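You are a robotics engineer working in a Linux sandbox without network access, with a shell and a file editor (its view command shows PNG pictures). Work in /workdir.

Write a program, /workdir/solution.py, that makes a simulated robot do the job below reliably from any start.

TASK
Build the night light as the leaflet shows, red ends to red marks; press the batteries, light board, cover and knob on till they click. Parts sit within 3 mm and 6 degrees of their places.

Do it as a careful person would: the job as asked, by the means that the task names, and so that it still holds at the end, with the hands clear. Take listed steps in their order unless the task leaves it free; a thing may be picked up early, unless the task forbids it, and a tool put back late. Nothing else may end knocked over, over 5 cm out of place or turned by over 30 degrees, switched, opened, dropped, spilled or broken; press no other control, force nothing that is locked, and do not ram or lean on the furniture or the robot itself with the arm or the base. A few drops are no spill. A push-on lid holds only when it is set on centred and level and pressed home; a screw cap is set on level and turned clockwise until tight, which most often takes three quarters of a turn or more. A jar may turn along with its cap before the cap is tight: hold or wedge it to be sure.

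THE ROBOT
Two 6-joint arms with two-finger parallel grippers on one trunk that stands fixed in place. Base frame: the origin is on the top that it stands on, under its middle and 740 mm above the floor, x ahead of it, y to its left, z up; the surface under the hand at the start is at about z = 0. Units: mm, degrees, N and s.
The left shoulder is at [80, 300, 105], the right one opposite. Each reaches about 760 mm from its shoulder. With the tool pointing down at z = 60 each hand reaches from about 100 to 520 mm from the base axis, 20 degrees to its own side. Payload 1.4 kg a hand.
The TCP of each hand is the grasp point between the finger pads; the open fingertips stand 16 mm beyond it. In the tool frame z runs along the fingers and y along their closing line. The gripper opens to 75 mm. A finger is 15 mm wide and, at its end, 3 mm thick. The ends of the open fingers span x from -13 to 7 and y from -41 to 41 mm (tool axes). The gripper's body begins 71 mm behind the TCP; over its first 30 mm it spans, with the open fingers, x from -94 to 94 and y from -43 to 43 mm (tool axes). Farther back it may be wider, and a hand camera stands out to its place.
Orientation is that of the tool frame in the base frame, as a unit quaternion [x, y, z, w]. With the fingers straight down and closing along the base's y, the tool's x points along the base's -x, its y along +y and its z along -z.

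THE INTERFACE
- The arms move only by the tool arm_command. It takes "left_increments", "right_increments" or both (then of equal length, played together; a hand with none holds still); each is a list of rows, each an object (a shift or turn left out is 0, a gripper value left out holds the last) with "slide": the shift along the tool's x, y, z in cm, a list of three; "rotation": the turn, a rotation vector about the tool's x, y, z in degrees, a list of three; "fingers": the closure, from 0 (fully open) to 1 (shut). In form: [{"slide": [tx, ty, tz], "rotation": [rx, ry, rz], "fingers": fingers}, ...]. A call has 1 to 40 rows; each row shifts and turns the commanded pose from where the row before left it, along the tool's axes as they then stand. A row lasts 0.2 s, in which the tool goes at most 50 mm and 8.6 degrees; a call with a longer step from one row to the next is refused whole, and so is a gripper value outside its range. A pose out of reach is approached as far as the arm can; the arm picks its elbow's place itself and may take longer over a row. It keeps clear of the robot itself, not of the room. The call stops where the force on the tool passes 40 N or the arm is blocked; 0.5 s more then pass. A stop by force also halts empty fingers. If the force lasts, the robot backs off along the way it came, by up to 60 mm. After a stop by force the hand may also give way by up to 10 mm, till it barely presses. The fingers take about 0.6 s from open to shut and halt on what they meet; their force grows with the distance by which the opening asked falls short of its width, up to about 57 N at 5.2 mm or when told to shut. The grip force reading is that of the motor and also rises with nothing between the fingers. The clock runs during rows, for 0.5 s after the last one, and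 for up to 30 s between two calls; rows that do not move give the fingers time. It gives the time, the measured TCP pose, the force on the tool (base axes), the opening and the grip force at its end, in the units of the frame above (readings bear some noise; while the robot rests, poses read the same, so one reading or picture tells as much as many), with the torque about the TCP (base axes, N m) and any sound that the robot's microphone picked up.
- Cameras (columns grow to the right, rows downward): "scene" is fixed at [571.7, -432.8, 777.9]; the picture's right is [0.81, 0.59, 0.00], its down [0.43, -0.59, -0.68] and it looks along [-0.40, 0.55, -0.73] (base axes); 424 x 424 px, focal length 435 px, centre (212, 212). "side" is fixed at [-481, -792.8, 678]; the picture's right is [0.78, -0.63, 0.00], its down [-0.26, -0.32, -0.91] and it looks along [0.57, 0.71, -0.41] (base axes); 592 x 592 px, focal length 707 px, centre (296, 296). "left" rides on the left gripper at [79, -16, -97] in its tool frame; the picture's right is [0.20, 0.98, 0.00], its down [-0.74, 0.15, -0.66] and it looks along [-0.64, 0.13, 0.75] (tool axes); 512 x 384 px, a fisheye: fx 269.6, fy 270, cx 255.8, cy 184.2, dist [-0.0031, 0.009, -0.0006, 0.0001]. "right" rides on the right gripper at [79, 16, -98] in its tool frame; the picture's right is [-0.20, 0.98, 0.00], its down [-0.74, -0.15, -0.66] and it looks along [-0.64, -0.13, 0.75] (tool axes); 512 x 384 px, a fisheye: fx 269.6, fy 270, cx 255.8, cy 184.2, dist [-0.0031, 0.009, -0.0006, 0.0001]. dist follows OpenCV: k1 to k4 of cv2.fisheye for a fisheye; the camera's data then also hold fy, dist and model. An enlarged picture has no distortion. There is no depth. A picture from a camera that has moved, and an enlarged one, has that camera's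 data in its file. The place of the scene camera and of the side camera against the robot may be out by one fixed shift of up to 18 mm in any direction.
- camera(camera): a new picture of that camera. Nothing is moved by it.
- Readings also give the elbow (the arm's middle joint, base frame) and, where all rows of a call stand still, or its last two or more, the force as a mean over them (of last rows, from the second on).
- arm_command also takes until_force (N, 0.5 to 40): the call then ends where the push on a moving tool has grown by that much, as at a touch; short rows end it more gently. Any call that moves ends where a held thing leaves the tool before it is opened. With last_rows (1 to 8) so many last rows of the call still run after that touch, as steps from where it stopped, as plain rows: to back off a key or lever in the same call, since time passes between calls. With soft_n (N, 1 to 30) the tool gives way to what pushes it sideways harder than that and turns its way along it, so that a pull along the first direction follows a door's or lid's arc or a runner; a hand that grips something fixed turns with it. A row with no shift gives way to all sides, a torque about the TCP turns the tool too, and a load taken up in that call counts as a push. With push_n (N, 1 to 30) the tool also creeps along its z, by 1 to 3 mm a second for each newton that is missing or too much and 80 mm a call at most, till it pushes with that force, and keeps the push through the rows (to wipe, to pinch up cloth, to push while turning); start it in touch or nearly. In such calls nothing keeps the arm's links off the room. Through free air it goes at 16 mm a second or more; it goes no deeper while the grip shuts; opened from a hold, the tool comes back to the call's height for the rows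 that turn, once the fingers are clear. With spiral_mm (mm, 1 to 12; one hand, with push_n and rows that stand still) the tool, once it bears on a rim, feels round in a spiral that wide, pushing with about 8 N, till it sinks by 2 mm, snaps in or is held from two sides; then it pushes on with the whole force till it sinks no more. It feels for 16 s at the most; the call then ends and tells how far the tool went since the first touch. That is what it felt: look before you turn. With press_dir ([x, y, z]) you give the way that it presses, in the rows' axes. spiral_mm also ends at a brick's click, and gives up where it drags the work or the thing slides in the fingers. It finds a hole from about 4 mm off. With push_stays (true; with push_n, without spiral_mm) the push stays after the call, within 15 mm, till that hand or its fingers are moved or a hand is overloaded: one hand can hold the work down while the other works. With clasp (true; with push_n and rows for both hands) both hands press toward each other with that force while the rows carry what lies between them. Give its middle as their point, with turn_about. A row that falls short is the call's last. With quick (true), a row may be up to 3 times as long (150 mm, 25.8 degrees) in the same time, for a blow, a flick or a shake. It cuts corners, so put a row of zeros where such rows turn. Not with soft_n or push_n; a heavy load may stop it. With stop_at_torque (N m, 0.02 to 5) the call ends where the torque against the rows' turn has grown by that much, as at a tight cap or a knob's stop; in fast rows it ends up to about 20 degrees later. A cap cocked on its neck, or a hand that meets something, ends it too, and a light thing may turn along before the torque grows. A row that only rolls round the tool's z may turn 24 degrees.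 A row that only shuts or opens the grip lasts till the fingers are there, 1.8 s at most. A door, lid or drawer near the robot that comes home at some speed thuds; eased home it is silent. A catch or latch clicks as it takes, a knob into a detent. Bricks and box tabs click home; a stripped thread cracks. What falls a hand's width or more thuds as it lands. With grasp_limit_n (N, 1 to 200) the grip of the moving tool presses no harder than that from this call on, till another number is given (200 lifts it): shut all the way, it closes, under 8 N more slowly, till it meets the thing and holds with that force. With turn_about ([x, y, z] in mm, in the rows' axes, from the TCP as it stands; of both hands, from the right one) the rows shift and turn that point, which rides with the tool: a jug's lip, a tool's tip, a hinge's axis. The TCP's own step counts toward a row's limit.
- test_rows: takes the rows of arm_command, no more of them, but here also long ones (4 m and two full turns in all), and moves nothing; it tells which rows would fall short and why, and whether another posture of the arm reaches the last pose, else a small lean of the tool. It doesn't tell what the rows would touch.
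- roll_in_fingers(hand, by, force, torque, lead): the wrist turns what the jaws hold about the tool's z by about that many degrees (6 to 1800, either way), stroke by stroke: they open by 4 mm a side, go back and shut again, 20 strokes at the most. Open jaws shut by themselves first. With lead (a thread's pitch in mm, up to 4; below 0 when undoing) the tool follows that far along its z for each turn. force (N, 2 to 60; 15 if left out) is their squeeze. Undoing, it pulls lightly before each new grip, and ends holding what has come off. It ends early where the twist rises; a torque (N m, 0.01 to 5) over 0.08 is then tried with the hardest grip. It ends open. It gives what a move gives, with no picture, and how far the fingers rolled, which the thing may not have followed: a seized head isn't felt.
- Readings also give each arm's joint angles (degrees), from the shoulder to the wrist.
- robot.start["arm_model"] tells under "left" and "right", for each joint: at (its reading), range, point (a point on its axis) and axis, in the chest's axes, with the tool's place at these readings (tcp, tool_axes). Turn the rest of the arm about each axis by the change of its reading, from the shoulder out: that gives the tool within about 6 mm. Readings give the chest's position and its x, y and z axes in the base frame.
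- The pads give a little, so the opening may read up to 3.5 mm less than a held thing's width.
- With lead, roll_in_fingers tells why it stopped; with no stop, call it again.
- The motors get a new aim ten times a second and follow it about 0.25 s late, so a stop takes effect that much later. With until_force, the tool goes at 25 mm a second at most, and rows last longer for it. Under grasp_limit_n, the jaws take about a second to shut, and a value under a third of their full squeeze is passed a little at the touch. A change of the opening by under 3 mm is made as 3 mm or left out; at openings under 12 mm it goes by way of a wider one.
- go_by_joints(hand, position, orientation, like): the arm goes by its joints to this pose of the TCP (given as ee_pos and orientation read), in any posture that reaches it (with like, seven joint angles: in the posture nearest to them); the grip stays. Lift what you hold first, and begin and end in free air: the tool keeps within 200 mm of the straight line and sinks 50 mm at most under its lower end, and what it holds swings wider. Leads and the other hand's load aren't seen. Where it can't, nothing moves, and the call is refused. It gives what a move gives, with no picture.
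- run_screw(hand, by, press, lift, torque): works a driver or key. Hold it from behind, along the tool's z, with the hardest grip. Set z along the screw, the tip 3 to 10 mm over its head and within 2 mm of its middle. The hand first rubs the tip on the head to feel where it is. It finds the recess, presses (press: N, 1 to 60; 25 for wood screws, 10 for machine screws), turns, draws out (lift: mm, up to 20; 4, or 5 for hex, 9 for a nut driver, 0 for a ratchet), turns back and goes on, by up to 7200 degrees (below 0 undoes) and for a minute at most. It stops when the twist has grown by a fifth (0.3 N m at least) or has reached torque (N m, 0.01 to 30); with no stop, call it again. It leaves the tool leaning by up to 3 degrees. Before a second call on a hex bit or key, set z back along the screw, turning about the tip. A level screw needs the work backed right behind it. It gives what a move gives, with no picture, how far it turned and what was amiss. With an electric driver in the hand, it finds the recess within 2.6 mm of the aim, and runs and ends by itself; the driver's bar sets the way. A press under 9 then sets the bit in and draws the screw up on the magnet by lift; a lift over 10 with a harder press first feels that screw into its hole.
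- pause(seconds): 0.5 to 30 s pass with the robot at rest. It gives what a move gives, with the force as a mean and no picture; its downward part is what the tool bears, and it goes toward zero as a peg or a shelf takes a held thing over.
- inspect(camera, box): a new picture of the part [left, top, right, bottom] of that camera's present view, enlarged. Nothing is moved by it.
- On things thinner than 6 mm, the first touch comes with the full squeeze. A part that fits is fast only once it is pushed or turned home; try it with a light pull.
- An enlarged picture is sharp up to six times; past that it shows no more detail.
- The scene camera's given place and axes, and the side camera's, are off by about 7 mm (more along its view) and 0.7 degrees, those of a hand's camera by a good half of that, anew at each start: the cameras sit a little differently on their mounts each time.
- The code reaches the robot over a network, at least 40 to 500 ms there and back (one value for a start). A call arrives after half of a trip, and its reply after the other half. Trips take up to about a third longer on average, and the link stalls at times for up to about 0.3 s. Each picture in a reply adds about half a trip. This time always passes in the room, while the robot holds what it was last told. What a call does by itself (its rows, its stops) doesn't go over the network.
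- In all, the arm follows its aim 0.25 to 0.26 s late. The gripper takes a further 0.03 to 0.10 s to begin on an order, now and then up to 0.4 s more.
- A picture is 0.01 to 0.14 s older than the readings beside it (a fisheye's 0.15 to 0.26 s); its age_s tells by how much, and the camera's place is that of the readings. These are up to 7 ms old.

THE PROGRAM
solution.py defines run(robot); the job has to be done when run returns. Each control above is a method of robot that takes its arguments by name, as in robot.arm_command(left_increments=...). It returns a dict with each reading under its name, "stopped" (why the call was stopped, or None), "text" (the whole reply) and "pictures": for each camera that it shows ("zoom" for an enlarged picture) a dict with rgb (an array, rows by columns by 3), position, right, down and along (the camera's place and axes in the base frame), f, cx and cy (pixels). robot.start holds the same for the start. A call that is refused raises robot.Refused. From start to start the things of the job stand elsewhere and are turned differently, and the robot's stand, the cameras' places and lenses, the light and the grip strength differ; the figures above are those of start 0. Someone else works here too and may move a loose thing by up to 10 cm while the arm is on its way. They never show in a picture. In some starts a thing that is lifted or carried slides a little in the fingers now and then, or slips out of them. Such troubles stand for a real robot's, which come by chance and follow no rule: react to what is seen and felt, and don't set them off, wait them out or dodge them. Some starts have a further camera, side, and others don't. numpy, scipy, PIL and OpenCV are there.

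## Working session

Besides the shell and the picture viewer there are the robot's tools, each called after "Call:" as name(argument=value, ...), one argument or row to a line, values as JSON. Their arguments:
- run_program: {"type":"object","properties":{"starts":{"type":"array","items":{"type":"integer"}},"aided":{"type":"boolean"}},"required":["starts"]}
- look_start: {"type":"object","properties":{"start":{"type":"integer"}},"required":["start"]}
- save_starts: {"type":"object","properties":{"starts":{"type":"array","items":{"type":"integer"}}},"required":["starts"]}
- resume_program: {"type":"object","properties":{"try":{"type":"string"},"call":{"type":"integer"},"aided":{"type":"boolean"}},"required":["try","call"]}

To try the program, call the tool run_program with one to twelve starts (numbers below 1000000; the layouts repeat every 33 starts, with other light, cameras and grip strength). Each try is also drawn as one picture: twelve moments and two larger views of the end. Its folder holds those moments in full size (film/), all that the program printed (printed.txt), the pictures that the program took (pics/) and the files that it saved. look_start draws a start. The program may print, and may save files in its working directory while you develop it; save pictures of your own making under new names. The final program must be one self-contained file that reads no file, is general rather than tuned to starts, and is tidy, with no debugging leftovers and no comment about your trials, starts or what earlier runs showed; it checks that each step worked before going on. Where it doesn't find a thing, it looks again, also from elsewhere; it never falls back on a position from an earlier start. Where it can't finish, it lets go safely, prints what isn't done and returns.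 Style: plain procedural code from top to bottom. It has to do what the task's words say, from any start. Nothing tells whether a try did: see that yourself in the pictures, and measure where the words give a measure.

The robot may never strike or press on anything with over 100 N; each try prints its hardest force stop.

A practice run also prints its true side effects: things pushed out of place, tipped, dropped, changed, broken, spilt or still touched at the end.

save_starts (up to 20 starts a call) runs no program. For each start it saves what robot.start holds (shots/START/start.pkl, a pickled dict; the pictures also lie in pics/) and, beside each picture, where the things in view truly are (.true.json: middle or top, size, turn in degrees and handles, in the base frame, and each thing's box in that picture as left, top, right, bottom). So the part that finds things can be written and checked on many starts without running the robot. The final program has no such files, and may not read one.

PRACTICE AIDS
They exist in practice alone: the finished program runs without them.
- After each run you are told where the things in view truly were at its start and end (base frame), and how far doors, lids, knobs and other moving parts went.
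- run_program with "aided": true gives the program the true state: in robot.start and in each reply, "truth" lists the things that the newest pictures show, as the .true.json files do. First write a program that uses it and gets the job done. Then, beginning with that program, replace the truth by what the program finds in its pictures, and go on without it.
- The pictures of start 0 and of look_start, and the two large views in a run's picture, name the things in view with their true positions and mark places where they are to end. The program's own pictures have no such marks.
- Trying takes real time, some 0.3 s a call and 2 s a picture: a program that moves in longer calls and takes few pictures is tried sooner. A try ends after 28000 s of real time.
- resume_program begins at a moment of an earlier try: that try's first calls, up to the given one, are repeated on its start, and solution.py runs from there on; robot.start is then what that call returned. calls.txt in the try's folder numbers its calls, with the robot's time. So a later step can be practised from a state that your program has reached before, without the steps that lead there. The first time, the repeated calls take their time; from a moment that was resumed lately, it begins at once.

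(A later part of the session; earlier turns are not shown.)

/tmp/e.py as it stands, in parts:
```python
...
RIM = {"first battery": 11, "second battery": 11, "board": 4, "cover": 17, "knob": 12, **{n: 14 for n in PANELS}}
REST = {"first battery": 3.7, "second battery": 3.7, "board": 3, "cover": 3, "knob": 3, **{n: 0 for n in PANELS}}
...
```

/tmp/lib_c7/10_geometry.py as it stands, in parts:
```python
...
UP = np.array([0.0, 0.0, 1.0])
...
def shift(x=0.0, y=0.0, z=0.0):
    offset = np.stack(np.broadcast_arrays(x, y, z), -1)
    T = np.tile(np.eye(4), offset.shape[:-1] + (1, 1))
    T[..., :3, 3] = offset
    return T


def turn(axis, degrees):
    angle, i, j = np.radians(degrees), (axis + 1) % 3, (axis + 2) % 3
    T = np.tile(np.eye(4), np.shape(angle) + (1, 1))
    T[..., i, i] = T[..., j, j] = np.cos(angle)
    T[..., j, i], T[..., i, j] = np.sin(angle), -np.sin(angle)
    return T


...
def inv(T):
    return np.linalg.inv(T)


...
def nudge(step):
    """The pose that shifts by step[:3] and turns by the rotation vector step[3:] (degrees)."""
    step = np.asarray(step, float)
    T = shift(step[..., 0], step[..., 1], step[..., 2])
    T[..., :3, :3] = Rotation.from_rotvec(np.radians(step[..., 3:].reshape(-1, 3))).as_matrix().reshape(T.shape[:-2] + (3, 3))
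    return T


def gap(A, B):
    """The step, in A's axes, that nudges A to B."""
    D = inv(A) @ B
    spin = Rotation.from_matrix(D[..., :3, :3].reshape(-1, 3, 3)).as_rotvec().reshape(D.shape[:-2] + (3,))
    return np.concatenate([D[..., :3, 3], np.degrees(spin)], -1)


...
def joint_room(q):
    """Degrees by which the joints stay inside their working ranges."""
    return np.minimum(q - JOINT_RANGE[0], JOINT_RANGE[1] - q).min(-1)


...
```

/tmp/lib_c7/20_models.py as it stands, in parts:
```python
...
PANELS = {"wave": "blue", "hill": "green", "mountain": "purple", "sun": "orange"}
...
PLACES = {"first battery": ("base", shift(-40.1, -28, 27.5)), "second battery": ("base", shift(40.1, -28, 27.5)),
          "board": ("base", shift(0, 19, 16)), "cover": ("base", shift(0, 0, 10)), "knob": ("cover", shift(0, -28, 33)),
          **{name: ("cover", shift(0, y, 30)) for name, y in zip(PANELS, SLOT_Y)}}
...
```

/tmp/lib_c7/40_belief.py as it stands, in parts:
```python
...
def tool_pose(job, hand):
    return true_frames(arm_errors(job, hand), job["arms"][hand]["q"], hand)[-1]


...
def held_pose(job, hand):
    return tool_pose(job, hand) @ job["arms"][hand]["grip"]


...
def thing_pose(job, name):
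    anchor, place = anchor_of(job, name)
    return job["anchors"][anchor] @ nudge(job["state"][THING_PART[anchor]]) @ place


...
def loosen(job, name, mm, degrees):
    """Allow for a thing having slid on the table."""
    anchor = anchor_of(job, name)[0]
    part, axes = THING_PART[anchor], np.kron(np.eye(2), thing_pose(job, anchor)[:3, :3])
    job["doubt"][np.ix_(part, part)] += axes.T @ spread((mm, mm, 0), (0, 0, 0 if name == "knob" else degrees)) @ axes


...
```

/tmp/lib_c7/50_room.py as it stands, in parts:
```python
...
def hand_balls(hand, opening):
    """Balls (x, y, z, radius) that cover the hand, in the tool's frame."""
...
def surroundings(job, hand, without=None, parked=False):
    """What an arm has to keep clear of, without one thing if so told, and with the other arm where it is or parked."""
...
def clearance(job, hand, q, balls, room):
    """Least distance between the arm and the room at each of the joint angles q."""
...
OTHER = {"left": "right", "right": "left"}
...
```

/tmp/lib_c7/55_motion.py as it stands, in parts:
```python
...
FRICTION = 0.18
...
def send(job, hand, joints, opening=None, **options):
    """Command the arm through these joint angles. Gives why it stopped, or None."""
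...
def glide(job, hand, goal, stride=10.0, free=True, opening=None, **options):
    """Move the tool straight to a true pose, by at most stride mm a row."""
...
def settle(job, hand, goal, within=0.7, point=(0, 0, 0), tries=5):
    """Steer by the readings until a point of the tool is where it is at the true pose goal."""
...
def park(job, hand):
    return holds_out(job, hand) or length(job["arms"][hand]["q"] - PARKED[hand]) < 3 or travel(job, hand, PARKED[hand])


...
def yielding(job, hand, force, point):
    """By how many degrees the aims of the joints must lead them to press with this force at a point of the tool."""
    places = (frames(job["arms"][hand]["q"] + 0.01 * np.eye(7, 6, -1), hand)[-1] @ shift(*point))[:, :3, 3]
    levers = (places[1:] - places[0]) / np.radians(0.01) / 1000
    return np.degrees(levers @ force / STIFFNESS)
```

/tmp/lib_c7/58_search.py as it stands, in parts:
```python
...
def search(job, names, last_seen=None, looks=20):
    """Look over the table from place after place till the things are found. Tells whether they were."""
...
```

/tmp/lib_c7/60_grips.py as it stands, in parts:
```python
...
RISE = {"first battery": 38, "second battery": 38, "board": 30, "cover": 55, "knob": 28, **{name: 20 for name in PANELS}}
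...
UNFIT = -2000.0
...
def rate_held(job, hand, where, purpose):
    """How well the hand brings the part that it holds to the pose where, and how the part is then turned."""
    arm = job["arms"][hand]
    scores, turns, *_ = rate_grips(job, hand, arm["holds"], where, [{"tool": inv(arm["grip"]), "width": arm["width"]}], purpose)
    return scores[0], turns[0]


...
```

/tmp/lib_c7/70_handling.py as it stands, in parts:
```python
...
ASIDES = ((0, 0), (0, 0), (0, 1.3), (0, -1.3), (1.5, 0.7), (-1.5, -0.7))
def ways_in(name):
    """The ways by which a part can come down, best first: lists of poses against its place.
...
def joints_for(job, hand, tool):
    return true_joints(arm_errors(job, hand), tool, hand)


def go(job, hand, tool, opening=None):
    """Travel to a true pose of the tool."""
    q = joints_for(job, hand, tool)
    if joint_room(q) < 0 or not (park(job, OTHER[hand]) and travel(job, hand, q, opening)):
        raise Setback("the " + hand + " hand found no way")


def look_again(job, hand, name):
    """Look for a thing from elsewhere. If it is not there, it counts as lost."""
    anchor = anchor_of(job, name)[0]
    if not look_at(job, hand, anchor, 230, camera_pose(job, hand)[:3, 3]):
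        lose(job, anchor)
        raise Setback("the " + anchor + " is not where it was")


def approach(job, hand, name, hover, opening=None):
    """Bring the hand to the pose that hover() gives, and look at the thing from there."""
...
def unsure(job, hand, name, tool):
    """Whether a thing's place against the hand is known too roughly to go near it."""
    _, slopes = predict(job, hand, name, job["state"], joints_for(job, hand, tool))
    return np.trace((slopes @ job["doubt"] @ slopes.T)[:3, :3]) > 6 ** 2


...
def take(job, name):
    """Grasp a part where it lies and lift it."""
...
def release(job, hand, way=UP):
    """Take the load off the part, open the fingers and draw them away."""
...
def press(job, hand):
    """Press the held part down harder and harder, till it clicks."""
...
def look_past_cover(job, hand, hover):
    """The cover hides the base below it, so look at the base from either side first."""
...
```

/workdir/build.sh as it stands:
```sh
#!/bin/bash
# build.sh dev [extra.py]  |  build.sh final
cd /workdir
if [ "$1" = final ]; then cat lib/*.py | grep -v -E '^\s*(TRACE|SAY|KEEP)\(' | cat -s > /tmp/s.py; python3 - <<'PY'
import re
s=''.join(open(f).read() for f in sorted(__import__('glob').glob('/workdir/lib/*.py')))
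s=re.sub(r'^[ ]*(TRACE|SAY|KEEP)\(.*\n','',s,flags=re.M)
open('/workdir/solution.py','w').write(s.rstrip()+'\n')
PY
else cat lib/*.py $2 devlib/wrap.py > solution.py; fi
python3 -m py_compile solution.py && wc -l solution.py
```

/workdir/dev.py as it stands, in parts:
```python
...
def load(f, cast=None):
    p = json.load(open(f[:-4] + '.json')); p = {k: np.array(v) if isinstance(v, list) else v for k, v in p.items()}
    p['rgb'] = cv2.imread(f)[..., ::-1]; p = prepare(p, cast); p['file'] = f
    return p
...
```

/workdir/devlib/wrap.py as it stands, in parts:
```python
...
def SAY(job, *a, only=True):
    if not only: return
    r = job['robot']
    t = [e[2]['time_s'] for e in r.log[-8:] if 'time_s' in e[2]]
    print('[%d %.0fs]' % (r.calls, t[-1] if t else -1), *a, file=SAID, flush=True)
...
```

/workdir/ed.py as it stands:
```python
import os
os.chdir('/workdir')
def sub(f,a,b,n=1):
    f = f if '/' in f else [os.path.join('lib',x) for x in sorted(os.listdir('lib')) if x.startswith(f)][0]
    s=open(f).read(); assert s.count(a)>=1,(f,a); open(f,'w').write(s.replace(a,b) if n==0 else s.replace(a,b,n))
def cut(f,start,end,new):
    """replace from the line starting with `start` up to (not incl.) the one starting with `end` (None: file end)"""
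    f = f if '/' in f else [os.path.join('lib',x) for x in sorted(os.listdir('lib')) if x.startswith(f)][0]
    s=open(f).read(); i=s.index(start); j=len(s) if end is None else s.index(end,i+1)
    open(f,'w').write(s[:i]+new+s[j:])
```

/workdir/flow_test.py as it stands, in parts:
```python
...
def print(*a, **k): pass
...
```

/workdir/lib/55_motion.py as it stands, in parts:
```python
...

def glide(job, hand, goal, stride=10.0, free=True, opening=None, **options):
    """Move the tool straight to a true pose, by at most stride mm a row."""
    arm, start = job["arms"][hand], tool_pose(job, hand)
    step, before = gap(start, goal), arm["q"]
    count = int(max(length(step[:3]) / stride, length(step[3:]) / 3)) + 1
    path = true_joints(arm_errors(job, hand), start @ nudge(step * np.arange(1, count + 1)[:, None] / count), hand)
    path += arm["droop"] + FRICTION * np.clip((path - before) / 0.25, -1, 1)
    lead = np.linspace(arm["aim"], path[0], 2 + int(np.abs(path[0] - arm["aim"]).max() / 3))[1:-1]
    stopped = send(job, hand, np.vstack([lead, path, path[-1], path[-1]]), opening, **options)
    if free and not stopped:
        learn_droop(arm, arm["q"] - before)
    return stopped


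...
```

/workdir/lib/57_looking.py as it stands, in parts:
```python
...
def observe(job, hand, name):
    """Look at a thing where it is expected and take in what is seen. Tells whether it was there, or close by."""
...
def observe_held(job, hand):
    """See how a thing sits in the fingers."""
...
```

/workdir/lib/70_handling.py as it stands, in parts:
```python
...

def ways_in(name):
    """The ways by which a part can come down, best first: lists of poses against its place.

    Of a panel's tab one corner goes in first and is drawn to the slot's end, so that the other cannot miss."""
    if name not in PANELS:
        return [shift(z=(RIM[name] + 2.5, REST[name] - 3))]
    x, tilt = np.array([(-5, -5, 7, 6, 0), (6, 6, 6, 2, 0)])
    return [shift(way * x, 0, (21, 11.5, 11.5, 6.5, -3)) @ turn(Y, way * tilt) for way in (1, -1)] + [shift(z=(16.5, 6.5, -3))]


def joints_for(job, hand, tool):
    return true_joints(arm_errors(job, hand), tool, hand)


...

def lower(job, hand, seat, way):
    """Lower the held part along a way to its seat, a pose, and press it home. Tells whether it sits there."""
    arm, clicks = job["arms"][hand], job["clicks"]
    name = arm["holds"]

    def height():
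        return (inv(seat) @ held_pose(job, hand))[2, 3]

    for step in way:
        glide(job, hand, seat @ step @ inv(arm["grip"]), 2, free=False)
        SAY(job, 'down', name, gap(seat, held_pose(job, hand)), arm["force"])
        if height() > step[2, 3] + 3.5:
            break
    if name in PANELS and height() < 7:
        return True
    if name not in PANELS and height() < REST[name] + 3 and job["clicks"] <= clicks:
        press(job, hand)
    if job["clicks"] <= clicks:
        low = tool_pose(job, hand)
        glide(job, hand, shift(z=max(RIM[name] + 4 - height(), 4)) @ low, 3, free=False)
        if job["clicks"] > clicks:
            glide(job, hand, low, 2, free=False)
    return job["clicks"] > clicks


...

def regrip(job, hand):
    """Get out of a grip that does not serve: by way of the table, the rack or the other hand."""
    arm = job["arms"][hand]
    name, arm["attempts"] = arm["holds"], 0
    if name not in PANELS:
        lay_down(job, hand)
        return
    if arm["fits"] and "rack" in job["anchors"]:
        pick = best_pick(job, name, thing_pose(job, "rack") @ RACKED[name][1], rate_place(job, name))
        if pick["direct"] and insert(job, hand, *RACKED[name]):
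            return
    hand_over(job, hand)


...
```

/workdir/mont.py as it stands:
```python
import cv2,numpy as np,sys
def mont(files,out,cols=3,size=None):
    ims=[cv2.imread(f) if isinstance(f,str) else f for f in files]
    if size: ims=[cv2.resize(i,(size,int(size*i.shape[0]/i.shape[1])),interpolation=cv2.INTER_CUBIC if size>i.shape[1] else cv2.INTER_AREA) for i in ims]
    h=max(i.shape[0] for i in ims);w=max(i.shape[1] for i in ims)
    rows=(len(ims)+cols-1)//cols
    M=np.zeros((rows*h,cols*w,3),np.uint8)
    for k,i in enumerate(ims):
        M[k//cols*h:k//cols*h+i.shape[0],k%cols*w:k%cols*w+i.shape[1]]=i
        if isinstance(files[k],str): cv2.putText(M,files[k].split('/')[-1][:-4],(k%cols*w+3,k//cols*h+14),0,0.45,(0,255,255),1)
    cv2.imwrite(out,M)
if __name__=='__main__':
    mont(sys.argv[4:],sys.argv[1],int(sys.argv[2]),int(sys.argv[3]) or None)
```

```bash
cd /workdir && python - <<'EOF'
from ed import *
sub('55','''def glide(job, hand, goal, stride=10.0, free=True, opening=None, **options):
    """Move the tool straight to a true pose, by at most stride mm a row."""''','''def glide(job, hand, goal, stride=10.0, free=True, opening=None, bias=0.0, **options):
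    """Move the tool straight to a true pose, by at most stride mm a row. bias is added to the aims of the joints."""''')
sub('55','path += arm["droop"] + FRICTION','path += arm["droop"] + bias + FRICTION')
cut('70','def ways_in','def joints_for','''def ways_in(name):
    """The ways by which a part can come down: poses against its place, and the force with which it bears at each.

    Of a panel's tab one corner goes in first and is drawn to the slot's end, so that the other cannot miss."""
    if name not in PANELS:
        return [(shift(z=(RIM[name] + 2.5, REST[name] - 3)), None)]
    x, z, tilt, sideways, down = np.array([(-6, 21, 6, 0, 0), (-6, 11.5, 6, 0, 0), (0.5, 11.5, 6, 0, 0), (0.5, 11.5, 6, 0.8, 0.2),
                                           (0.5, 6.5, 2, 0.8, 0.4), (0, -1, 0, 0, 1.5)]).T
    ways = [(shift(way * x, 0, z) @ turn(Y, way * tilt), np.c_[way * sideways, 0 * x, -down]) for way in (1, -1)]
    return ways + [(shift(z=(16.5, 6.5, -1)), np.outer((0, 0.4, 1.5), -UP))]


''')
cut('70','def lower','def regrip','''def height_over(job, hand, seat):
    return (inv(seat) @ held_pose(job, hand))[2, 3]


def push_on(job, hand, seat, steps):
    """Lower the held part to its seat and press it home. Tells whether it clicked; if not, it is lifted off again."""
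    arm, clicks = job["arms"][hand], job["clicks"]
    name = arm["holds"]
    glide(job, hand, seat @ steps[-1] @ inv(arm["grip"]), 2, free=False)
    SAY(job, 'down', name, gap(seat, held_pose(job, hand)), arm["force"])
    if height_over(job, hand, seat) < REST[name] + 3 and job["clicks"] <= clicks:
        press(job, hand)
    if job["clicks"] <= clicks:
        low = tool_pose(job, hand)
        glide(job, hand, shift(z=max(RIM[name] + 4 - height_over(job, hand, seat), 4)) @ low, 3, free=False)
        if job["clicks"] > clicks:
            glide(job, hand, low, 2, free=False)
    return job["clicks"] > clicks


def slot_in(job, hand, seat, steps, forces):
    """Lower the held panel into its slot, rocking it where it catches. Tells whether it is in; if not, it is lifted off again."""
    arm = job["arms"][hand]
    name, tab = arm["holds"], arm["grip"][:3, 3]
    rocking = [yielding(job, hand, seat[:3, :3] @ (0, across, -1.2), tab) for across in np.repeat((0, 0.5, -0.5, 1, -1, 0), 2)]
    for step, force in zip(steps[1:], forces[1:]):
        glide(job, hand, seat @ step @ inv(arm["grip"]), 2, free=False, bias=yielding(job, hand, seat[:3, :3] @ force, tab))
        SAY(job, 'down', name, gap(seat, held_pose(job, hand))[:3], arm["force"])
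        if height_over(job, hand, seat) > step[2, 3] + 2.8:
            send(job, hand, arm["aim"] + rocking)
            SAY(job, ' rocked', name, gap(seat, held_pose(job, hand))[:3], arm["force"])
        if height_over(job, hand, seat) > step[2, 3] + 3.5:
            break
    if height_over(job, hand, seat) < 7:
        return True
    glide(job, hand, shift(z=max(RIM[name] + 6 - height_over(job, hand, seat), 5)) @ tool_pose(job, hand), 3, free=False)
    return False


def insert(job, hand, holder, place):
    """Bring the held part to a place on the holder. Tells whether it sits there; then the hand has let go of it."""
    arm = job["arms"][hand]
    name, (score, like) = arm["holds"], rate_held(job, hand, thing_pose(job, holder) @ place, "fit")
    if score < UNFIT / 2:
        return False

    def tool_at(offset):
        return thing_pose(job, holder) @ place @ offset @ like @ inv(arm["grip"])

    def merit(steps):
        q = joints_for(job, hand, tool_at(steps))
        free = clearance(job, hand, q, hand_balls(hand, arm["opening"])[30:], surroundings(job, hand))
        return min(joint_room(q).min(), free.min(), 8) + 2 * (len(steps) > 3) * (joint_room(q).min() > 0)

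    hover = shift(z=RISE[name])
    if unsure(job, hand, holder, tool_at(hover)):
        park(job, OTHER[hand])
        look_again(job, hand, holder)
    if name == "cover":
        look_past_cover(job, hand, tool_at(hover))
        go(job, hand, tool_at(hover))
    else:
        approach(job, hand, holder, lambda: tool_at(hover))
    ways, tried = ways_in(name), np.zeros(3)
    for aside in ASIDES:
        observe_held(job, hand)
        k = np.argmax([merit(steps) - 1.5 * count for (steps, _), count in zip(ways, tried)])
        steps, forces = shift(*aside) @ ways[k][0], ways[k][1]
        tried[k] += 1
        if joint_room(joints_for(job, hand, tool_at(steps))).min() < -1:
            break
        glide(job, hand, tool_at(steps[0]), 5)
        if name != "cover":
            observe(job, hand, holder)
        settle(job, hand, tool_at(steps[0]), 0.6, arm["grip"][:3, 3])
        SAY(job, 'try', name, holder, aside, k)
        seat = thing_pose(job, holder) @ place
        if slot_in(job, hand, seat, steps @ like, forces) if name in PANELS else push_on(job, hand, seat, steps @ like):
            release(job, hand)
            job["fitted"][name] = holder, place @ like if name in PANELS else place
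            loosen(job, holder, 0.5, 0.4)
            return True
        loosen(job, holder, 0.7, 0.5)
    glide(job, hand, shift(z=RISE[name] - RIM[name]) @ tool_pose(job, hand), 5)
    return False


''')
EOF
cat > devlib/exp7.py <<'EOF'


# ---------------------------------------------------------------- slot trials (practice only), resumed from a pick
def resumed(robot, run, call):
    import pickle
    L = pickle.load(open('/workdir/runs/%s/log.pkl' % run, 'rb'))
    key = [k for k in L['jobs'] if k[0] == call][0]
    job = {'goals': dict(PLACES), **pickle.loads(L['jobs'][key]), 'robot': robot}
    return job, key[1].split(' ', 1)[1]
def run(robot):
    job, name = resumed(robot, *CASE)
    take(job, name)
    hand = next(h for h, a in job['arms'].items() if a['holds']); arm = job['arms'][hand]
    holder, place = PLACES[name]
    score, like = rate_held(job, hand, thing_pose(job, holder) @ place, 'fit')
    tool_at = lambda offset: thing_pose(job, holder) @ place @ offset @ like @ inv(arm['grip'])
    approach(job, hand, holder, lambda: tool_at(shift(z=20)))
    rnd = np.random.default_rng(1); start = thing_pose(job, holder); res = []
    for n in range(TRIALS):
        observe_held(job, hand); good = arm['grip']
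        steps, forces = ways_in(name)[n % 2]
        if joint_room(joints_for(job, hand, tool_at(steps))).min() < 0: steps, forces = ways_in(name)[1 - n % 2]
        err = rnd.uniform(-1, 1, 6) * (3, 1.2, 2, 0, 1.5, 0)
        arm['grip'] = good @ nudge(err)
        glide(job, hand, tool_at(steps[0]), 5)
        arm['grip'] = good; observe(job, hand, holder); arm['grip'] = good @ nudge(err)
        settle(job, hand, tool_at(steps[0]), 0.6, arm['grip'][:3, 3])
        SAY(job, 'try', name, n % 2, err)
        ok = slot_in(job, hand, thing_pose(job, holder) @ place, steps @ like, forces)
        arm['grip'] = good
        h = height_over(job, hand, thing_pose(job, holder) @ place)
        res.append('%d:%s' % (n % 2, '%.0f' % h if ok else 'X')); SAY(job, 'RESULT', res[-1])
        glide(job, hand, shift(z=22 - h) @ tool_pose(job, hand), 4, free=False)
        loosen(job, holder, 0.7, 0.5)
    print(' '.join(res), 'lamp moved', gap(start, thing_pose(job, holder)))
EOF
(cat devlib/exp7.py; echo "CASE = '018_start57', 305; TRIALS = 20") > /tmp/e.py; ./build.sh dev /tmp/e.py
```

```text
2172 solution.py
```

Call:
resume_program(
  try="018_start57",
  call=305,
)

```text
start 57: the program ran to its end; ended at 956 s after 281 calls; force stops 0; side effects: nl peaks is still touched; picture: runs/019_start57/film.png
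truly, at the start (base frame, mm): lamp base middle [391.0, 204.0, 27.0], turned 68.0 degrees; wave panel middle [211.0, 32.0, 31.0], turned -96.0 degrees; hill panel middle [257.0, 27.0, 43.0], turned -96.0 degrees; mountain panel middle [302.0, 22.0, 56.0], turned -96.0 degrees; sun panel middle [347.0, 17.0, 70.0], turned -96.0 degrees; battery middle [368.0, 613.0, 7.0], turned 27.0 degrees; battery middle [391.0, 554.0, 7.0], turned 7.0 degrees; light board middle [505.0, 597.0, 8.0], turned -4.0 degrees; slotted cover middle [272.0, 441.0, 22.0], turned 87.0 degrees; dimmer knob middle [184.0, 504.0, 9.0], turned 130.0 degrees; battery rest middle [260.0, 630.0, 7.0], turned 0.0 degrees; panel rack middle [279.0, 25.0, 10.0], turned -96.0 degrees
truly, at the end (base frame, mm): lamp base middle [389.0, 202.0, 27.0], turned 70.0 degrees; wave panel middle [387.0, 203.0, 65.0], turned 70.0 degrees; hill panel middle [377.0, 207.0, 77.0], turned -110.0 degrees; mountain panel middle [365.0, 208.0, 118.0], turned -110.0 degrees; sun panel middle [346.0, 17.0, 70.0], turned -96.0 degrees; battery middle [430.0, 230.0, 28.0], turned 70.0 degrees; battery middle [402.0, 154.0, 27.0], turned 69.0 degrees; light board middle [372.0, 208.0, 24.0], turned 70.0 degrees; slotted cover middle [389.0, 202.0, 32.0], turned 70.0 degrees; dimmer knob middle [416.0, 192.0, 51.0], turned -158.0 degrees; panel rack middle [279.0, 25.0, 10.0], turned -96.0 degrees; leaflet middle [625.0, 216.0, 133.0], turned -83.0 degrees; battery rest middle [260.0, 630.0, 7.0], turned 0.0 degrees
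0:-1 1:0 0:-1 1:-1 0:-1 1:-1 0:-1 1:-1 0:-1 1:-0 0:-0 1:-1 0:-1 1:-0 0:-1 1:-1 0:-1 1:-1 0:X 1:-1 lamp moved [-3.   0.5 -0.   0.  -0.1  1.6]
calls 281 cpu 15
```

```bash
cd /workdir && grep -v '#\|unsettled' runs/019_start57/said.txt | cut -c1-120 | sed -n '3,40p'; grep -B12 'RESULT 0:X' runs/019_start57/said.txt | cut -c1-120; grep -c rocked runs/019_start57/said.txt
```

```text
[17 545s] try mountain 0 [ 0.1  1.1 -1.4  0.  -0.6 -0. ]
[18 548s] down mountain [ 7.9 -0.6 15. ] [1.3 2.2 1.5]
[19 551s]  rocked mountain [ 4.9  0.4 10.2] [1.5 1.7 2.8]
[20 552s] down mountain [ 1.5 -0.1  9.8] [1.6 3.  0.6]
[21 554s] down mountain [-1.4  0.4  8.1] [-0.2  0.6 -0.5]
[22 556s] down mountain [-1.7  1.4  5. ] [-1.8 -3.  -1.8]
[23 558s] down mountain [-1.7  1.7 -2.1] [-2.5 -3.7 -0.9]
[23 558s] RESULT 0:-1
[32 569s] try mountain 1 [ 2.  -0.2  0.2 -0.   0.8  0. ]
[33 571s] down mountain [ 5.5  0.5 12.6] [0.6 0.9 0.6]
[34 573s] down mountain [1.5 0.1 9.2] [ 1.2  2.2 -0.3]
[35 574s] down mountain [ 1.2 -0.   9.2] [ 1.6  2.9 -0.4]
[36 576s] down mountain [0.9 1.9 7.4] [-2.6 -3.5 -2.8]
[37 578s] down mountain [0.8 1.5 0.7] [-1.4 -1.6  0.3]
[37 578s] RESULT 1:0
[46 589s] try mountain 0 [-1.   0.7 -0.8 -0.  -1.1 -0. ]
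[47 592s] down mountain [ 8.6  1.5 14.3] [1.5 2.4 1.9]
[48 594s] down mountain [-0.1  0.4 10. ] [ 0.1  0.9 -0.8]
[49 595s] down mountain [-1.8  0.7  8.8] [1.3 2.7 0. ]
[50 597s] down mountain [-1.9  2.4  7.4] [-2.6 -3.5 -2.3]
[51 599s] down mountain [-2.3  1.9 -1.7] [-1.8 -3.  -0.6]
[51 599s] RESULT 0:-1
[57 607s] try mountain 1 [-1.8 -0.6  1.  -0.  -0.   0. ]
[58 609s] down mountain [ 5.9 -0.1 12.7] [1.  1.8 0.1]
[59 610s] down mountain [-0.  -0.7 11.7] [1.5 2.8 0.4]
[60 612s] down mountain [-2.4  0.4  9.9] [ 0.7  1.1 -0.6]
[61 614s] down mountain [-2.4  0.9  7.5] [-2.7 -3.5 -2.1]
[62 616s] down mountain [-2.8  1.   0. ] [-2.4 -4.2 -0.9]
[62 616s] RESULT 1:-1
[66 620s] try mountain 0 [ 2.8  0.5  0.2 -0.  -1.   0. ]
[67 623s] down mountain [ 5.6  0.6 11.6] [1.6 2.5 0.6]
[68 624s] down mountain [ 2.1 -0.1 12.9] [1.3 2.6 0.1]
[69 626s] down mountain [ 1.5  0.  12.7] [ 0.4  1.6 -0.7]
[70 628s] down mountain [ 1.7  1.  12.1] [-2.2 -2.6 -1.7]
[71 631s]  rocked mountain [1.2 0.5 6.2] [0.6 1.2 0.5]
[72 632s] down mountain [ 1.3  0.6 -1.4] [-2.9 -4.1 -2.5]
[72 632s] RESULT 0:-1
[76 638s] try mountain 1 [ 0.1 -0.9  0.5  0.   0.3  0. ]
[248 903s] down mountain [1.4 1.  0.7] [-0.7 -1.   1. ]
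[248 903s] RESULT 1:-1
[250 905s]   #40 held mountain share 0.93 n 76 odd -1 moved [ 0.1 -0.1  0.  -0.1 -0.1  0.1]
[252 907s]   #41 observe cover share 1.00 n 104 odd 0 moved [-0.3  0.4  0.3  0.1 -0.1  0.1]
[257 914s]     unsettled [-1.2 -0.4 -0.1  0.  -0.   0.1]
[257 914s] try mountain 0 [ 3.  -0.6 -1.  -0.  -0.7  0. ]
[258 916s] down mountain [ 7.1  0.3 14.5] [0.7 1.3 0.1]
[259 919s]  rocked mountain [3.2 0.3 5.8] [-0.1  0.  -1.4]
[260 921s] down mountain [ 3.1  0.7 13.8] [1.8 2.5 0.3]
[261 922s] down mountain [ 2.2 -0.8 13.4] [1.8 3.1 0. ]
[262 924s] down mountain [-2.7  2.2 12.8] [-2.3 -3.1 -0.6]
[263 927s]  rocked mountain [-3.  -1.7 11.9] [-2.8 -4.4  0.8]
[264 929s] RESULT 0:X
12
```

```bash
cd /workdir && python - <<'EOF'
from ed import *
sub('70','''        glide(job, hand, seat @ step @ inv(arm["grip"]), 2, free=False, bias=yielding(job, hand, seat[:3, :3] @ force, tab))
''','''        goal = shift(z=min(height_over(job, hand, seat) - step[2, 3], 0)) @ seat @ step @ inv(arm["grip"])
        glide(job, hand, goal, 2, free=False, bias=yielding(job, hand, seat[:3, :3] @ force, tab))
''')
sub('70','(-6, 11.5, 6, 0, 0), (0.5, 11.5, 6, 0, 0), (0.5, 11.5, 6, 0.8, 0.2),','(-6, 11.5, 6, 0, 0), (0.5, 11, 6, 0, 0.1), (0.5, 11, 6, 0.8, 0.3),')
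EOF
(cat devlib/exp7.py; echo "CASE = '018_start50', 262; TRIALS = 20") > /tmp/e.py; ./build.sh dev /tmp/e.py
```

```text
2173 solution.py
```

Call:
resume_program(
  try="018_start50",
  call=262,
)

```text
start 50: the program ran to its end; ended at 964 s after 269 calls; force stops 0; side effects: nl hills is still touched; picture: runs/020_start50/film.png
truly, at the start (base frame, mm): lamp base middle [348.0, -186.0, 27.0], turned -77.0 degrees; wave panel middle [188.0, -426.0, 31.0], turned -81.0 degrees; hill panel middle [233.0, -419.0, 43.0], turned -81.0 degrees; mountain panel middle [279.0, -412.0, 56.0], turned -81.0 degrees; sun panel middle [323.0, -405.0, 70.0], turned -81.0 degrees; battery middle [455.0, 208.0, 7.0], turned -147.0 degrees; battery middle [222.0, 337.0, 7.0], turned -121.0 degrees; light board middle [308.0, 33.0, 8.0], turned -1.0 degrees; slotted cover middle [160.0, -14.0, 22.0], turned 152.0 degrees; dimmer knob middle [367.0, 241.0, 9.0], turned 145.0 degrees; battery rest middle [260.0, 230.0, 7.0], turned 0.0 degrees; panel rack middle [256.0, -415.0, 10.0], turned -81.0 degrees; leaflet middle [578.0, -92.0, 133.0], turned -93.0 degrees
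truly, at the end (base frame, mm): lamp base middle [349.0, -186.0, 27.0], turned -77.0 degrees; wave panel middle [351.0, -186.0, 65.0], turned -77.0 degrees; hill panel middle [363.0, -182.0, 99.0], turned -78.0 degrees; mountain panel middle [279.0, -412.0, 56.0], turned -81.0 degrees; sun panel middle [323.0, -405.0, 70.0], turned -81.0 degrees; battery middle [330.0, -231.0, 27.0], turned -77.0 degrees; battery middle [313.0, -153.0, 28.0], turned -78.0 degrees; light board middle [367.0, -182.0, 24.0], turned -78.0 degrees; slotted cover middle [349.0, -186.0, 32.0], turned -77.0 degrees; dimmer knob middle [321.0, -192.0, 51.0], turned 69.0 degrees; leaflet middle [578.0, -92.0, 133.0], turned -93.0 degrees; panel rack middle [257.0, -415.0, 10.0], turned -81.0 degrees; battery rest middle [260.0, 230.0, 7.0], turned 0.0 degrees
0:1 1:2 0:0 1:-0 0:-0 1:1 0:-0 1:-0 0:-0 1:0 0:-0 1:-0 0:-0 1:1 0:-1 1:0 0:0 1:0 0:-0 1:1 lamp moved [ 0.5  0.1 -0.   0.   0.  -0.1]
calls 269 cpu 18
```

```bash
cd /workdir && grep 'held' runs/020_start50/said.txt | head -4 | cut -c1-120
python - <<'EOF'
import pickle,glob,re,numpy as np
exec(open('/workdir/lib.py').read())
for run in sorted(glob.glob('runs/01[5678]*')):
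    try: L=pickle.load(open(run+'/log.pkl','rb'))
    except Exception: continue
    for i,(n,kw,r,t) in enumerate(L['log']):
        m=re.search(r'[^.\n]*(would meet|at its end|short by)[^\n]*', r.get('text',''))
        if m:
            hand='left' if 'left_increments' in kw else 'right'
            print(run[5:],i,hand,np.round(r[hand+'_ee_pos']),np.round(r[hand+'_joint angles']),m[0][:170])
EOF
```

```text
[7 554s]   #2 held hill share 0.75 n 64 odd -1 moved [  6.5   0.  -10.7  -0.1  -3.5  -0.2]
[13 567s]   #5 held hill share 0.85 n 97 odd -1 moved [ 0.3  0.  -0.2 -0.1 -0.1 -0.1]
[23 583s]   #7 held hill share 0.95 n 92 odd -1 moved [ 0.2  0.  -0.2 -0.1 -0.1 -0.1]
[38 607s]   #9 held hill share 0.71 n 56 odd -1 moved [ 0.2  0.  -0.2 -0.1 -0.1 -0.1]
017_start7 129 right [216. 324. 130.] [76. 47.  0. 54. 22. 90.  5.] right hand out of reach, approached as far as the arm can: row 22 (row 22: the arm would meet the other arm; short by 9.0 mm and 2.0 degrees)
017_start7 130 right [214. 326. 133.] [76. 47.  0. 55. 21. 89.  2.] right hand out of reach, approached as far as the arm can: row 7 (row 7: the arm would meet the other arm; short by 5.0 mm and 1.0 degrees)
017_start7 131 right [215. 322. 136.] [76. 45.  0. 56. 20. 88.  2.] right hand out of reach, approached as far as the arm can: row 7 (row 7: the arm would meet the other arm; short by 8.0 mm and 2.0 degrees)
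017_start7 132 right [215. 319. 134.] [76. 46.  0. 55. 22. 91.  4.] right hand out of reach, approached as far as the arm can: row 8 (row 8: the arm would meet the other arm; short by 9.0 mm and 2.0 degrees)
017_start7 133 right [212. 330. 135.] [77. 47.  0. 55. 20. 91.  1.] right hand out of reach, approached as far as the arm can: row 7 (row 7: the arm would meet the other arm; short by 6.0 mm and 2.0 degrees)
017_start7 134 right [217. 316. 137.] [77. 46.  0. 54. 24. 97.  2.] right hand out of reach, approached as far as the arm can: row 7 (row 7: the arm would meet the other arm; short by 9.0 mm and 3.0 degrees)
017_start7 135 right [214. 320. 136.] [76. 46.  0. 54. 23. 92.  0.] right hand out of reach, approached as far as the arm can: row 6 (row 6: the arm would meet the other arm; short by 8.0 mm and 1.0 degrees)
017_start7 136 right [222. 325. 132.] [74. 47.  0. 54. 20. 86.  3.] right hand out of reach, approached as far as the arm can: row 7 (row 7: the arm would meet the other arm; short by 8.0 mm and 2.0 degrees)
017_start7 137 right [210. 330. 132.] [77. 48.  0. 52. 23. 93.  1.] right hand out of reach, approached as far as the arm can: row 8 (row 8: the arm would meet the other arm; short by 7.0 mm and 1.0 degrees)
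017_start7 138 right [214. 323. 141.] [76. 45.  0. 57. 19. 88.  3.] right hand out of reach, approached as far as the arm can: row 7 (row 7: the arm would meet the other arm; short by 9.0 mm and 3.0 degrees)
017_start7 139 right [212. 326. 130.] [76. 47.  0. 54. 21. 89.  2.] right hand out of reach, approached as far as the arm can: row 7 (row 7: the arm would meet the other arm; short by 9.0 mm and 3.0 degrees)
017_start7 140 right [217. 333. 138.] [75. 46.  0. 56. 16. 86.  3.] right hand out of reach, approached as far as the arm can: row 7 (row 7: the arm would meet the other arm; short by 9.0 mm and 4.0 degrees)
017_start7 141 right [219. 324. 139.] [75. 46.  0. 55. 20. 89.  0.] right hand out of reach, approached as far as the arm can: row 7 (row 7: the arm would meet the other arm; short by 8.0 mm and 2.0 degrees)
017_start7 142 right [214. 327. 129.] [76. 48.  0. 53. 22. 88.  1.] right hand out of reach, approached as far as the arm can: row 6 (row 6: the arm would meet the other arm; short by 4.0 mm and 1.0 degrees)
017_start7 143 right [214. 325. 141.] [77. 46.  0. 56. 20. 94.  1.] right hand out of reach, approached as far as the arm can: row 8 (row 8: the arm would meet the other arm; short by 9.0 mm and 3.0 degrees)
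017_start7 144 right [210. 327. 131.] [77. 47.  0. 54. 22. 91.  1.] right hand out of reach, approached as far as the arm can: row 6 (row 6: the arm would meet the other arm; short by 3.0 mm and 1.0 degrees)
017_start7 145 right [218. 327. 139.] [76. 46.  0. 56. 18. 90.  0.] right hand out of reach, approached as far as the arm can: row 6 (row 6: the arm would meet the other arm; short by 5.0 mm and 1.0 degrees)
017_start7 146 right [213. 328. 139.] [76. 45.  0. 57. 17. 89.  1.] right hand out of reach, approached as far as the arm can: row 6 (row 6: the arm would meet the other arm; short by 9.0 mm and 3.0 degrees)
017_start7 147 right [214. 322. 134.] [75. 46.  0. 56. 20. 87.  3.] right hand out of reach, approached as far as the arm can: row 8 (row 8: the arm would meet the other arm; short by 7.0 mm and 2.0 degrees)
017_start7 148 right [218. 333. 135.] [76. 48.  0. 54. 19. 92.  2.] right hand out of reach, approached as far as the arm can: row 8 (row 8: the arm would meet the other arm; short by 9.0 mm and 4.0 degrees)
017_start7 149 right [215. 322. 140.] [77. 45.  0. 56. 21. 95.  3.] right hand out of reach, approached as far as the arm can: row 7 (row 7: the arm would meet the other arm; short by 9.0 mm and 3.0 degrees)
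017_start7 150 right [218. 328. 134.] [75. 47.  0. 55. 19. 87.  2.] right hand out of reach, approached as far as the arm can: row 7 (row 7: the arm would meet the other arm; short by 8.0 mm and 2.0 degrees)
017_start7 151 right [213. 328. 135.] [76. 47.  0. 55. 20. 89.  0.] right hand out of reach, approached as far as the arm can: row 7 (row 7: the arm would meet the other arm; short by 6.0 mm and 1.0 degrees)
017_start7 152 right [218. 324. 135.] [75. 46.  0. 55. 20. 87.  5.] right hand out of reach, approached as far as the arm can: row 8 (row 8: the arm would meet the other arm; short by 5.0 mm and 1.0 degrees)
017_start7 153 right [211. 321. 135.] [77. 46.  0. 54. 23. 91. -1.] right hand out of reach, approached as far as the arm can: row 7 (row 7: the arm would meet the other arm; short by 8.0 mm and 2.0 degrees)
017_start7 154 right [220. 329. 130.] [75. 47.  0. 55. 19. 87.  4.] right hand out of reach, approached as far as the arm can: row 7 (row 7: the arm would meet the other arm; short by 9.0 mm and 3.0 degrees)
017_start7 155 right [216. 328. 137.] [75. 46.  0. 56. 19. 87.  4.] right hand out of reach, approached as far as the arm can: row 6 (row 6: the arm would meet the other arm; short by 3.0 mm and 1.0 degrees)
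017_start7 156 right [211. 319. 133.] [77. 47.  0. 53. 25. 92.  1.] right hand out of reach, approached as far as the arm can: row 7 (row 7: the arm would meet the other arm; short by 9.0 mm and 2.0 degrees)
017_start7 157 right [219. 326. 138.] [75. 46.  0. 57. 18. 89.  4.] right hand out of reach, approached as far as the arm can: row 7 (row 7: the arm would meet the other arm; short by 7.0 mm and 2.0 degrees)
017_start7 158 right [213. 327. 136.] [75. 46.  0. 56. 19. 87.  1.] right hand out of reach, approached as far as the arm can: row 7 (row 7: the arm would meet the other arm; short by 5.0 mm and 2.0 degrees)
017_start7 159 right [221. 322. 136.] [74. 46.  0. 55. 21. 86.  3.] right hand out of reach, approached as far as the arm can: row 6 (row 6: the arm would meet the other arm; short by 8.0 mm and 3.0 degrees)
017_start7 160 right [220. 323. 136.] [76. 46.  0. 56. 20. 90.  4.] right hand out of reach, approached as far as the arm can: row 7 (row 7: the arm would meet the other arm; short by 8.0 mm and 2.0 degrees)
017_start7 161 right [212. 323. 135.] [76. 46.  0. 55. 21. 90.  2.] right hand out of reach, approached as far as the arm can: row 6 (row 6: the arm would meet the other arm; short by 6.0 mm and 2.0 degrees)
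017_start7 162 right [215. 324. 133.] [75. 46.  0. 55. 21. 87.  2.] right hand out of reach, approached as far as the arm can: row 6 (row 6: the arm would meet the other arm; short by 6.0 mm and 1.0 degrees)
017_start7 163 right [218. 326. 136.] [76. 46.  0. 55. 20. 90.  0.] right hand out of reach, approached as far as the arm can: row 5 (row 5: the arm would meet the other arm; short by 5.0 mm and 2.0 degrees)
017_start7 164 right [219. 324. 141.] [76. 45.  0. 56. 19. 90.  2.] right hand out of reach, approached as far as the arm can: row 5 (row 5: the arm would meet the other arm; short by 9.0 mm and 1.0 degrees)
017_start7 165 right [216. 325. 130.] [76. 47.  0. 53. 22. 89.  0.] right hand out of reach, approached as far as the arm can: row 6 (row 6: the arm would meet the other arm; short by 9.0 mm and 2.0 degrees)
017_start7 166 right [214. 327. 136.] [76. 47.  0. 54. 21. 91.  2.] right hand out of reach, approached as far as the arm can: row 6 (row 6: the arm would meet the other arm; short by 9.0 mm and 3.0 degrees)
017_start7 167 right [210. 327. 127.] [76. 48.  0. 51. 24. 89.  1.] right hand out of reach, approached as far as the arm can: row 7 (row 7: the arm would meet the other arm; short by 6.0 mm and 2.0 degrees)
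017_start7 168 right [217. 327. 135.] [76. 47.  0. 55. 20. 92.  3.] right hand out of reach, approached as far as the arm can: row 8 (row 8: the arm would meet the other arm; short by 7.0 mm and 1.0 degrees)
017_start7 169 right [214. 321. 137.] [76. 46.  0. 55. 22. 89.  0.] right hand out of reach, approached as far as the arm can: row 7 (row 7: the arm would meet the other arm; short by 8.0 mm and 3.0 degrees)
017_start7 170 right [218. 328. 134.] [76. 46.  0. 56. 19. 88. -1.] right hand out of reach, approached as far as the arm can: row 5 (row 5: the arm would meet the other arm; short by 4.0 mm and 1.0 degrees)
017_start7 171 right [222. 322. 136.] [74. 46.  0. 56. 20. 84.  1.] right hand out of reach, approached as far as the arm can: row 6 (row 6: the arm would meet the other arm; short by 8.0 mm and 1.0 degrees)
017_start7 172 right [219. 329. 134.] [74. 47.  0. 55. 18. 86.  5.] right hand out of reach, approached as far as the arm can: row 6 (row 6: the arm would meet the other arm; short by 7.0 mm and 1.0 degrees)
017_start7 173 right [215. 320. 142.] [75. 45.  0. 56. 20. 88.  3.] right hand out of reach, approached as far as the arm can: row 6 (row 6: the arm would meet the other arm; short by 9.0 mm and 2.0 degrees)
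017_start7 174 right [215. 328. 136.] [76. 47.  0. 54. 20. 90.  3.] right hand out of reach, approached as far as the arm can: row 6 (row 6: the arm would meet the other arm; short by 9.0 mm and 2.0 degrees)
017_start7 175 right [213. 318. 137.] [76. 45.  0. 55. 22. 90.  5.] right hand out of reach, approached as far as the arm can: row 7 (row 7: the arm would meet the other arm; short by 9.0 mm and 2.0 degrees)
017_start7 176 right [216. 327. 135.] [75. 46.  0. 55. 20. 87. -1.] right hand out of reach, approached as far as the arm can: row 7 (row 7: the arm would meet the other arm; short by 8.0 mm and 3.0 degrees)
017_start7 177 right [219. 329. 135.] [75. 46.  0. 56. 18. 88.  0.] right hand out of reach, approached as far as the arm can: row 6 (row 6: the arm would meet the other arm; short by 3.0 mm and 1.0 degrees)
017_start7 178 right [217. 322. 136.] [76. 46.  0. 56. 21. 90.  3.] right hand out of reach, approached as far as the arm can: row 7 (row 7: the arm would meet the other arm; short by 6.0 mm and 1.0 degrees)
017_start7 179 right [216. 326. 133.] [75. 46.  0. 56. 20. 88.  3.] right hand out of reach, approached as far as the arm can: row 5 (row 5: the arm would meet the other arm; short by 5.0 mm and 1.0 degrees)
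017_start7 180 right [215. 327. 136.] [76. 46.  0. 56. 19. 89.  2.] right hand out of reach, approached as far as the arm can: row 5 (row 5: the arm would meet the other arm; short by 3.0 mm and 1.0 degrees)
017_start7 181 right [215. 325. 138.] [76. 46.  0. 56. 20. 90.  4.] right hand out of reach, approached as far as the arm can: row 5 (row 5: the arm would meet the other arm; short by 8.0 mm and 2.0 degrees)
017_start7 182 right [220. 324. 136.] [74. 46.  0. 56. 20. 86.  2.] right hand out of reach, approached as far as the arm can: row 6 (row 6: the arm would meet the other arm; short by 8.0 mm and 2.0 degrees)
017_start7 183 right [218. 331. 136.] [75. 46.  0. 56. 17. 88.  0.] right hand out of reach, approached as far as the arm can: row 5 (row 5: the arm would meet the other arm; short by 4.0 mm and 0.0 degrees)
017_start7 184 right [213. 324. 134.] [75. 46.  0. 56. 20. 86.  3.] right hand out of reach, approached as far as the arm can: row 7 (row 7: the arm would meet the other arm; short by 9.0 mm and 3.0 degrees)
017_start7 185 right [217. 327. 136.] [75. 46.  0. 55. 20. 89.  4.] right hand out of reach, approached as far as the arm can: row 6 (row 6: the arm would meet the other arm; short by 9.0 mm and 2.0 degrees)
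017_start7 186 right [212. 324. 132.] [76. 47.  0. 54. 22. 91.  3.] right hand out of reach, approached as far as the arm can: row 7 (row 7: the arm would meet the other arm; short by 4.0 mm and 1.0 degrees)
017_start7 187 right [214. 323. 142.] [76. 44.  0. 57. 19. 88. -2.] right hand out of reach, approached as far as the arm can: row 6 (row 6: the arm would meet the other arm; short by 9.0 mm and 3.0 degrees)
017_start7 188 right [220. 328. 140.] [76. 46.  0. 56. 18. 90. -0.] right hand out of reach, approached as far as the arm can: row 4 (row 4: the arm would meet the other arm; short by 6.0 mm and 2.0 degrees)
018_start53 52 right [121. 165.  62.] [74. 49.  0. 52. 74. 78. 51.] right hand out of reach, approached as far as the arm can: row 34 (row 34: the arm would meet the robot's body; short by 6.0 mm and 2.0 degrees)
018_start55 182 right [ 43. 152.  60.] [85. 45.  0. 58. 79. 87. 88.] right hand out of reach, approached as far as the arm can: row 10 (row 10: the arm would meet the robot's body; short by 4.0 mm and 1.0 degrees)
018_start55 185 right [ 43. 151.  58.] [86. 49.  0. 51. 86. 89. 89.] right hand out of reach, approached as far as the arm can: row 1 (row 1: the arm would meet the robot's body; short by 4.0 mm and 1.0 degrees)
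018_start55 187 right [ 42. 150.  54.] [86. 49.  0. 52. 84. 88. 89.] right hand out of reach, approached as far as the arm can: row 2 (row 2: the arm would meet the robot's body; short by 5.0 mm and 0.0 degrees)
018_start55 193 right [277. -67. 258.] [42.  6.  0. 68. 87. 93. 49.] right hand out of reach, approached as far as the arm can: row 18 (row 18: joint 4 at its end (1 is at the shoulder); short by 24.0 mm and 2.0 degrees)
018_start55 201 left [ 33. 157.  70.] [ 81.  -2.   0. 126.  73.  76.  14.] left hand out of reach, approached as far as the arm can: row 15 (row 15: the arm would meet the robot's body; short by 8.0 mm and 2.0 degrees)
018_start55 207 left [ 17. 157.  38.] [ 87.   5.   0. 129.  67.  78.  18.] left hand out of reach, approached as far as the arm can: row 3 (row 3: the arm would meet the robot's body; short by 7.0 mm and 0.0 degrees)
018_start55 208 left [ 15. 165.  31.] [ 88.   6.   0. 130.  66.  78.  19.] left hand out of reach, approached as far as the arm can: row 2 (row 2: the arm would meet the robot's body; short by 5.0 mm and 0.0 degrees)
018_start55 225 left [ 14. 161.  26.] [ 89.   1.   0. 133.  61.  79.  22.] left hand out of reach, approached as far as the arm can: row 5 (row 5: the arm would meet the robot's body; short by 6.0 mm and 0.0 degrees)
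018_start55 226 left [ 14. 161.  26.] [ 89.   1.   0. 133.  61.  79.  22.] left hand out of reach, approached as far as the arm can: row 1 (row 1: the arm would meet the robot's body; short by 8.0 mm and 0.0 degrees)
018_start55 253 right [ 44. 156.  56.] [81. 44.  0. 63. 76. 73. 97.] right hand out of reach, approached as far as the arm can: row 1 (row 1: the arm would meet the robot's body; short by 5.0 mm and 0.0 degrees)
018_start55 269 left [ 15. 165.  19.] [ 89.   1.   0. 135.  60.  79.  22.] left hand out of reach, approached as far as the arm can: row 1 (row 1: the arm would meet the robot's body; short by 4.0 mm and 1.0 degrees)
```

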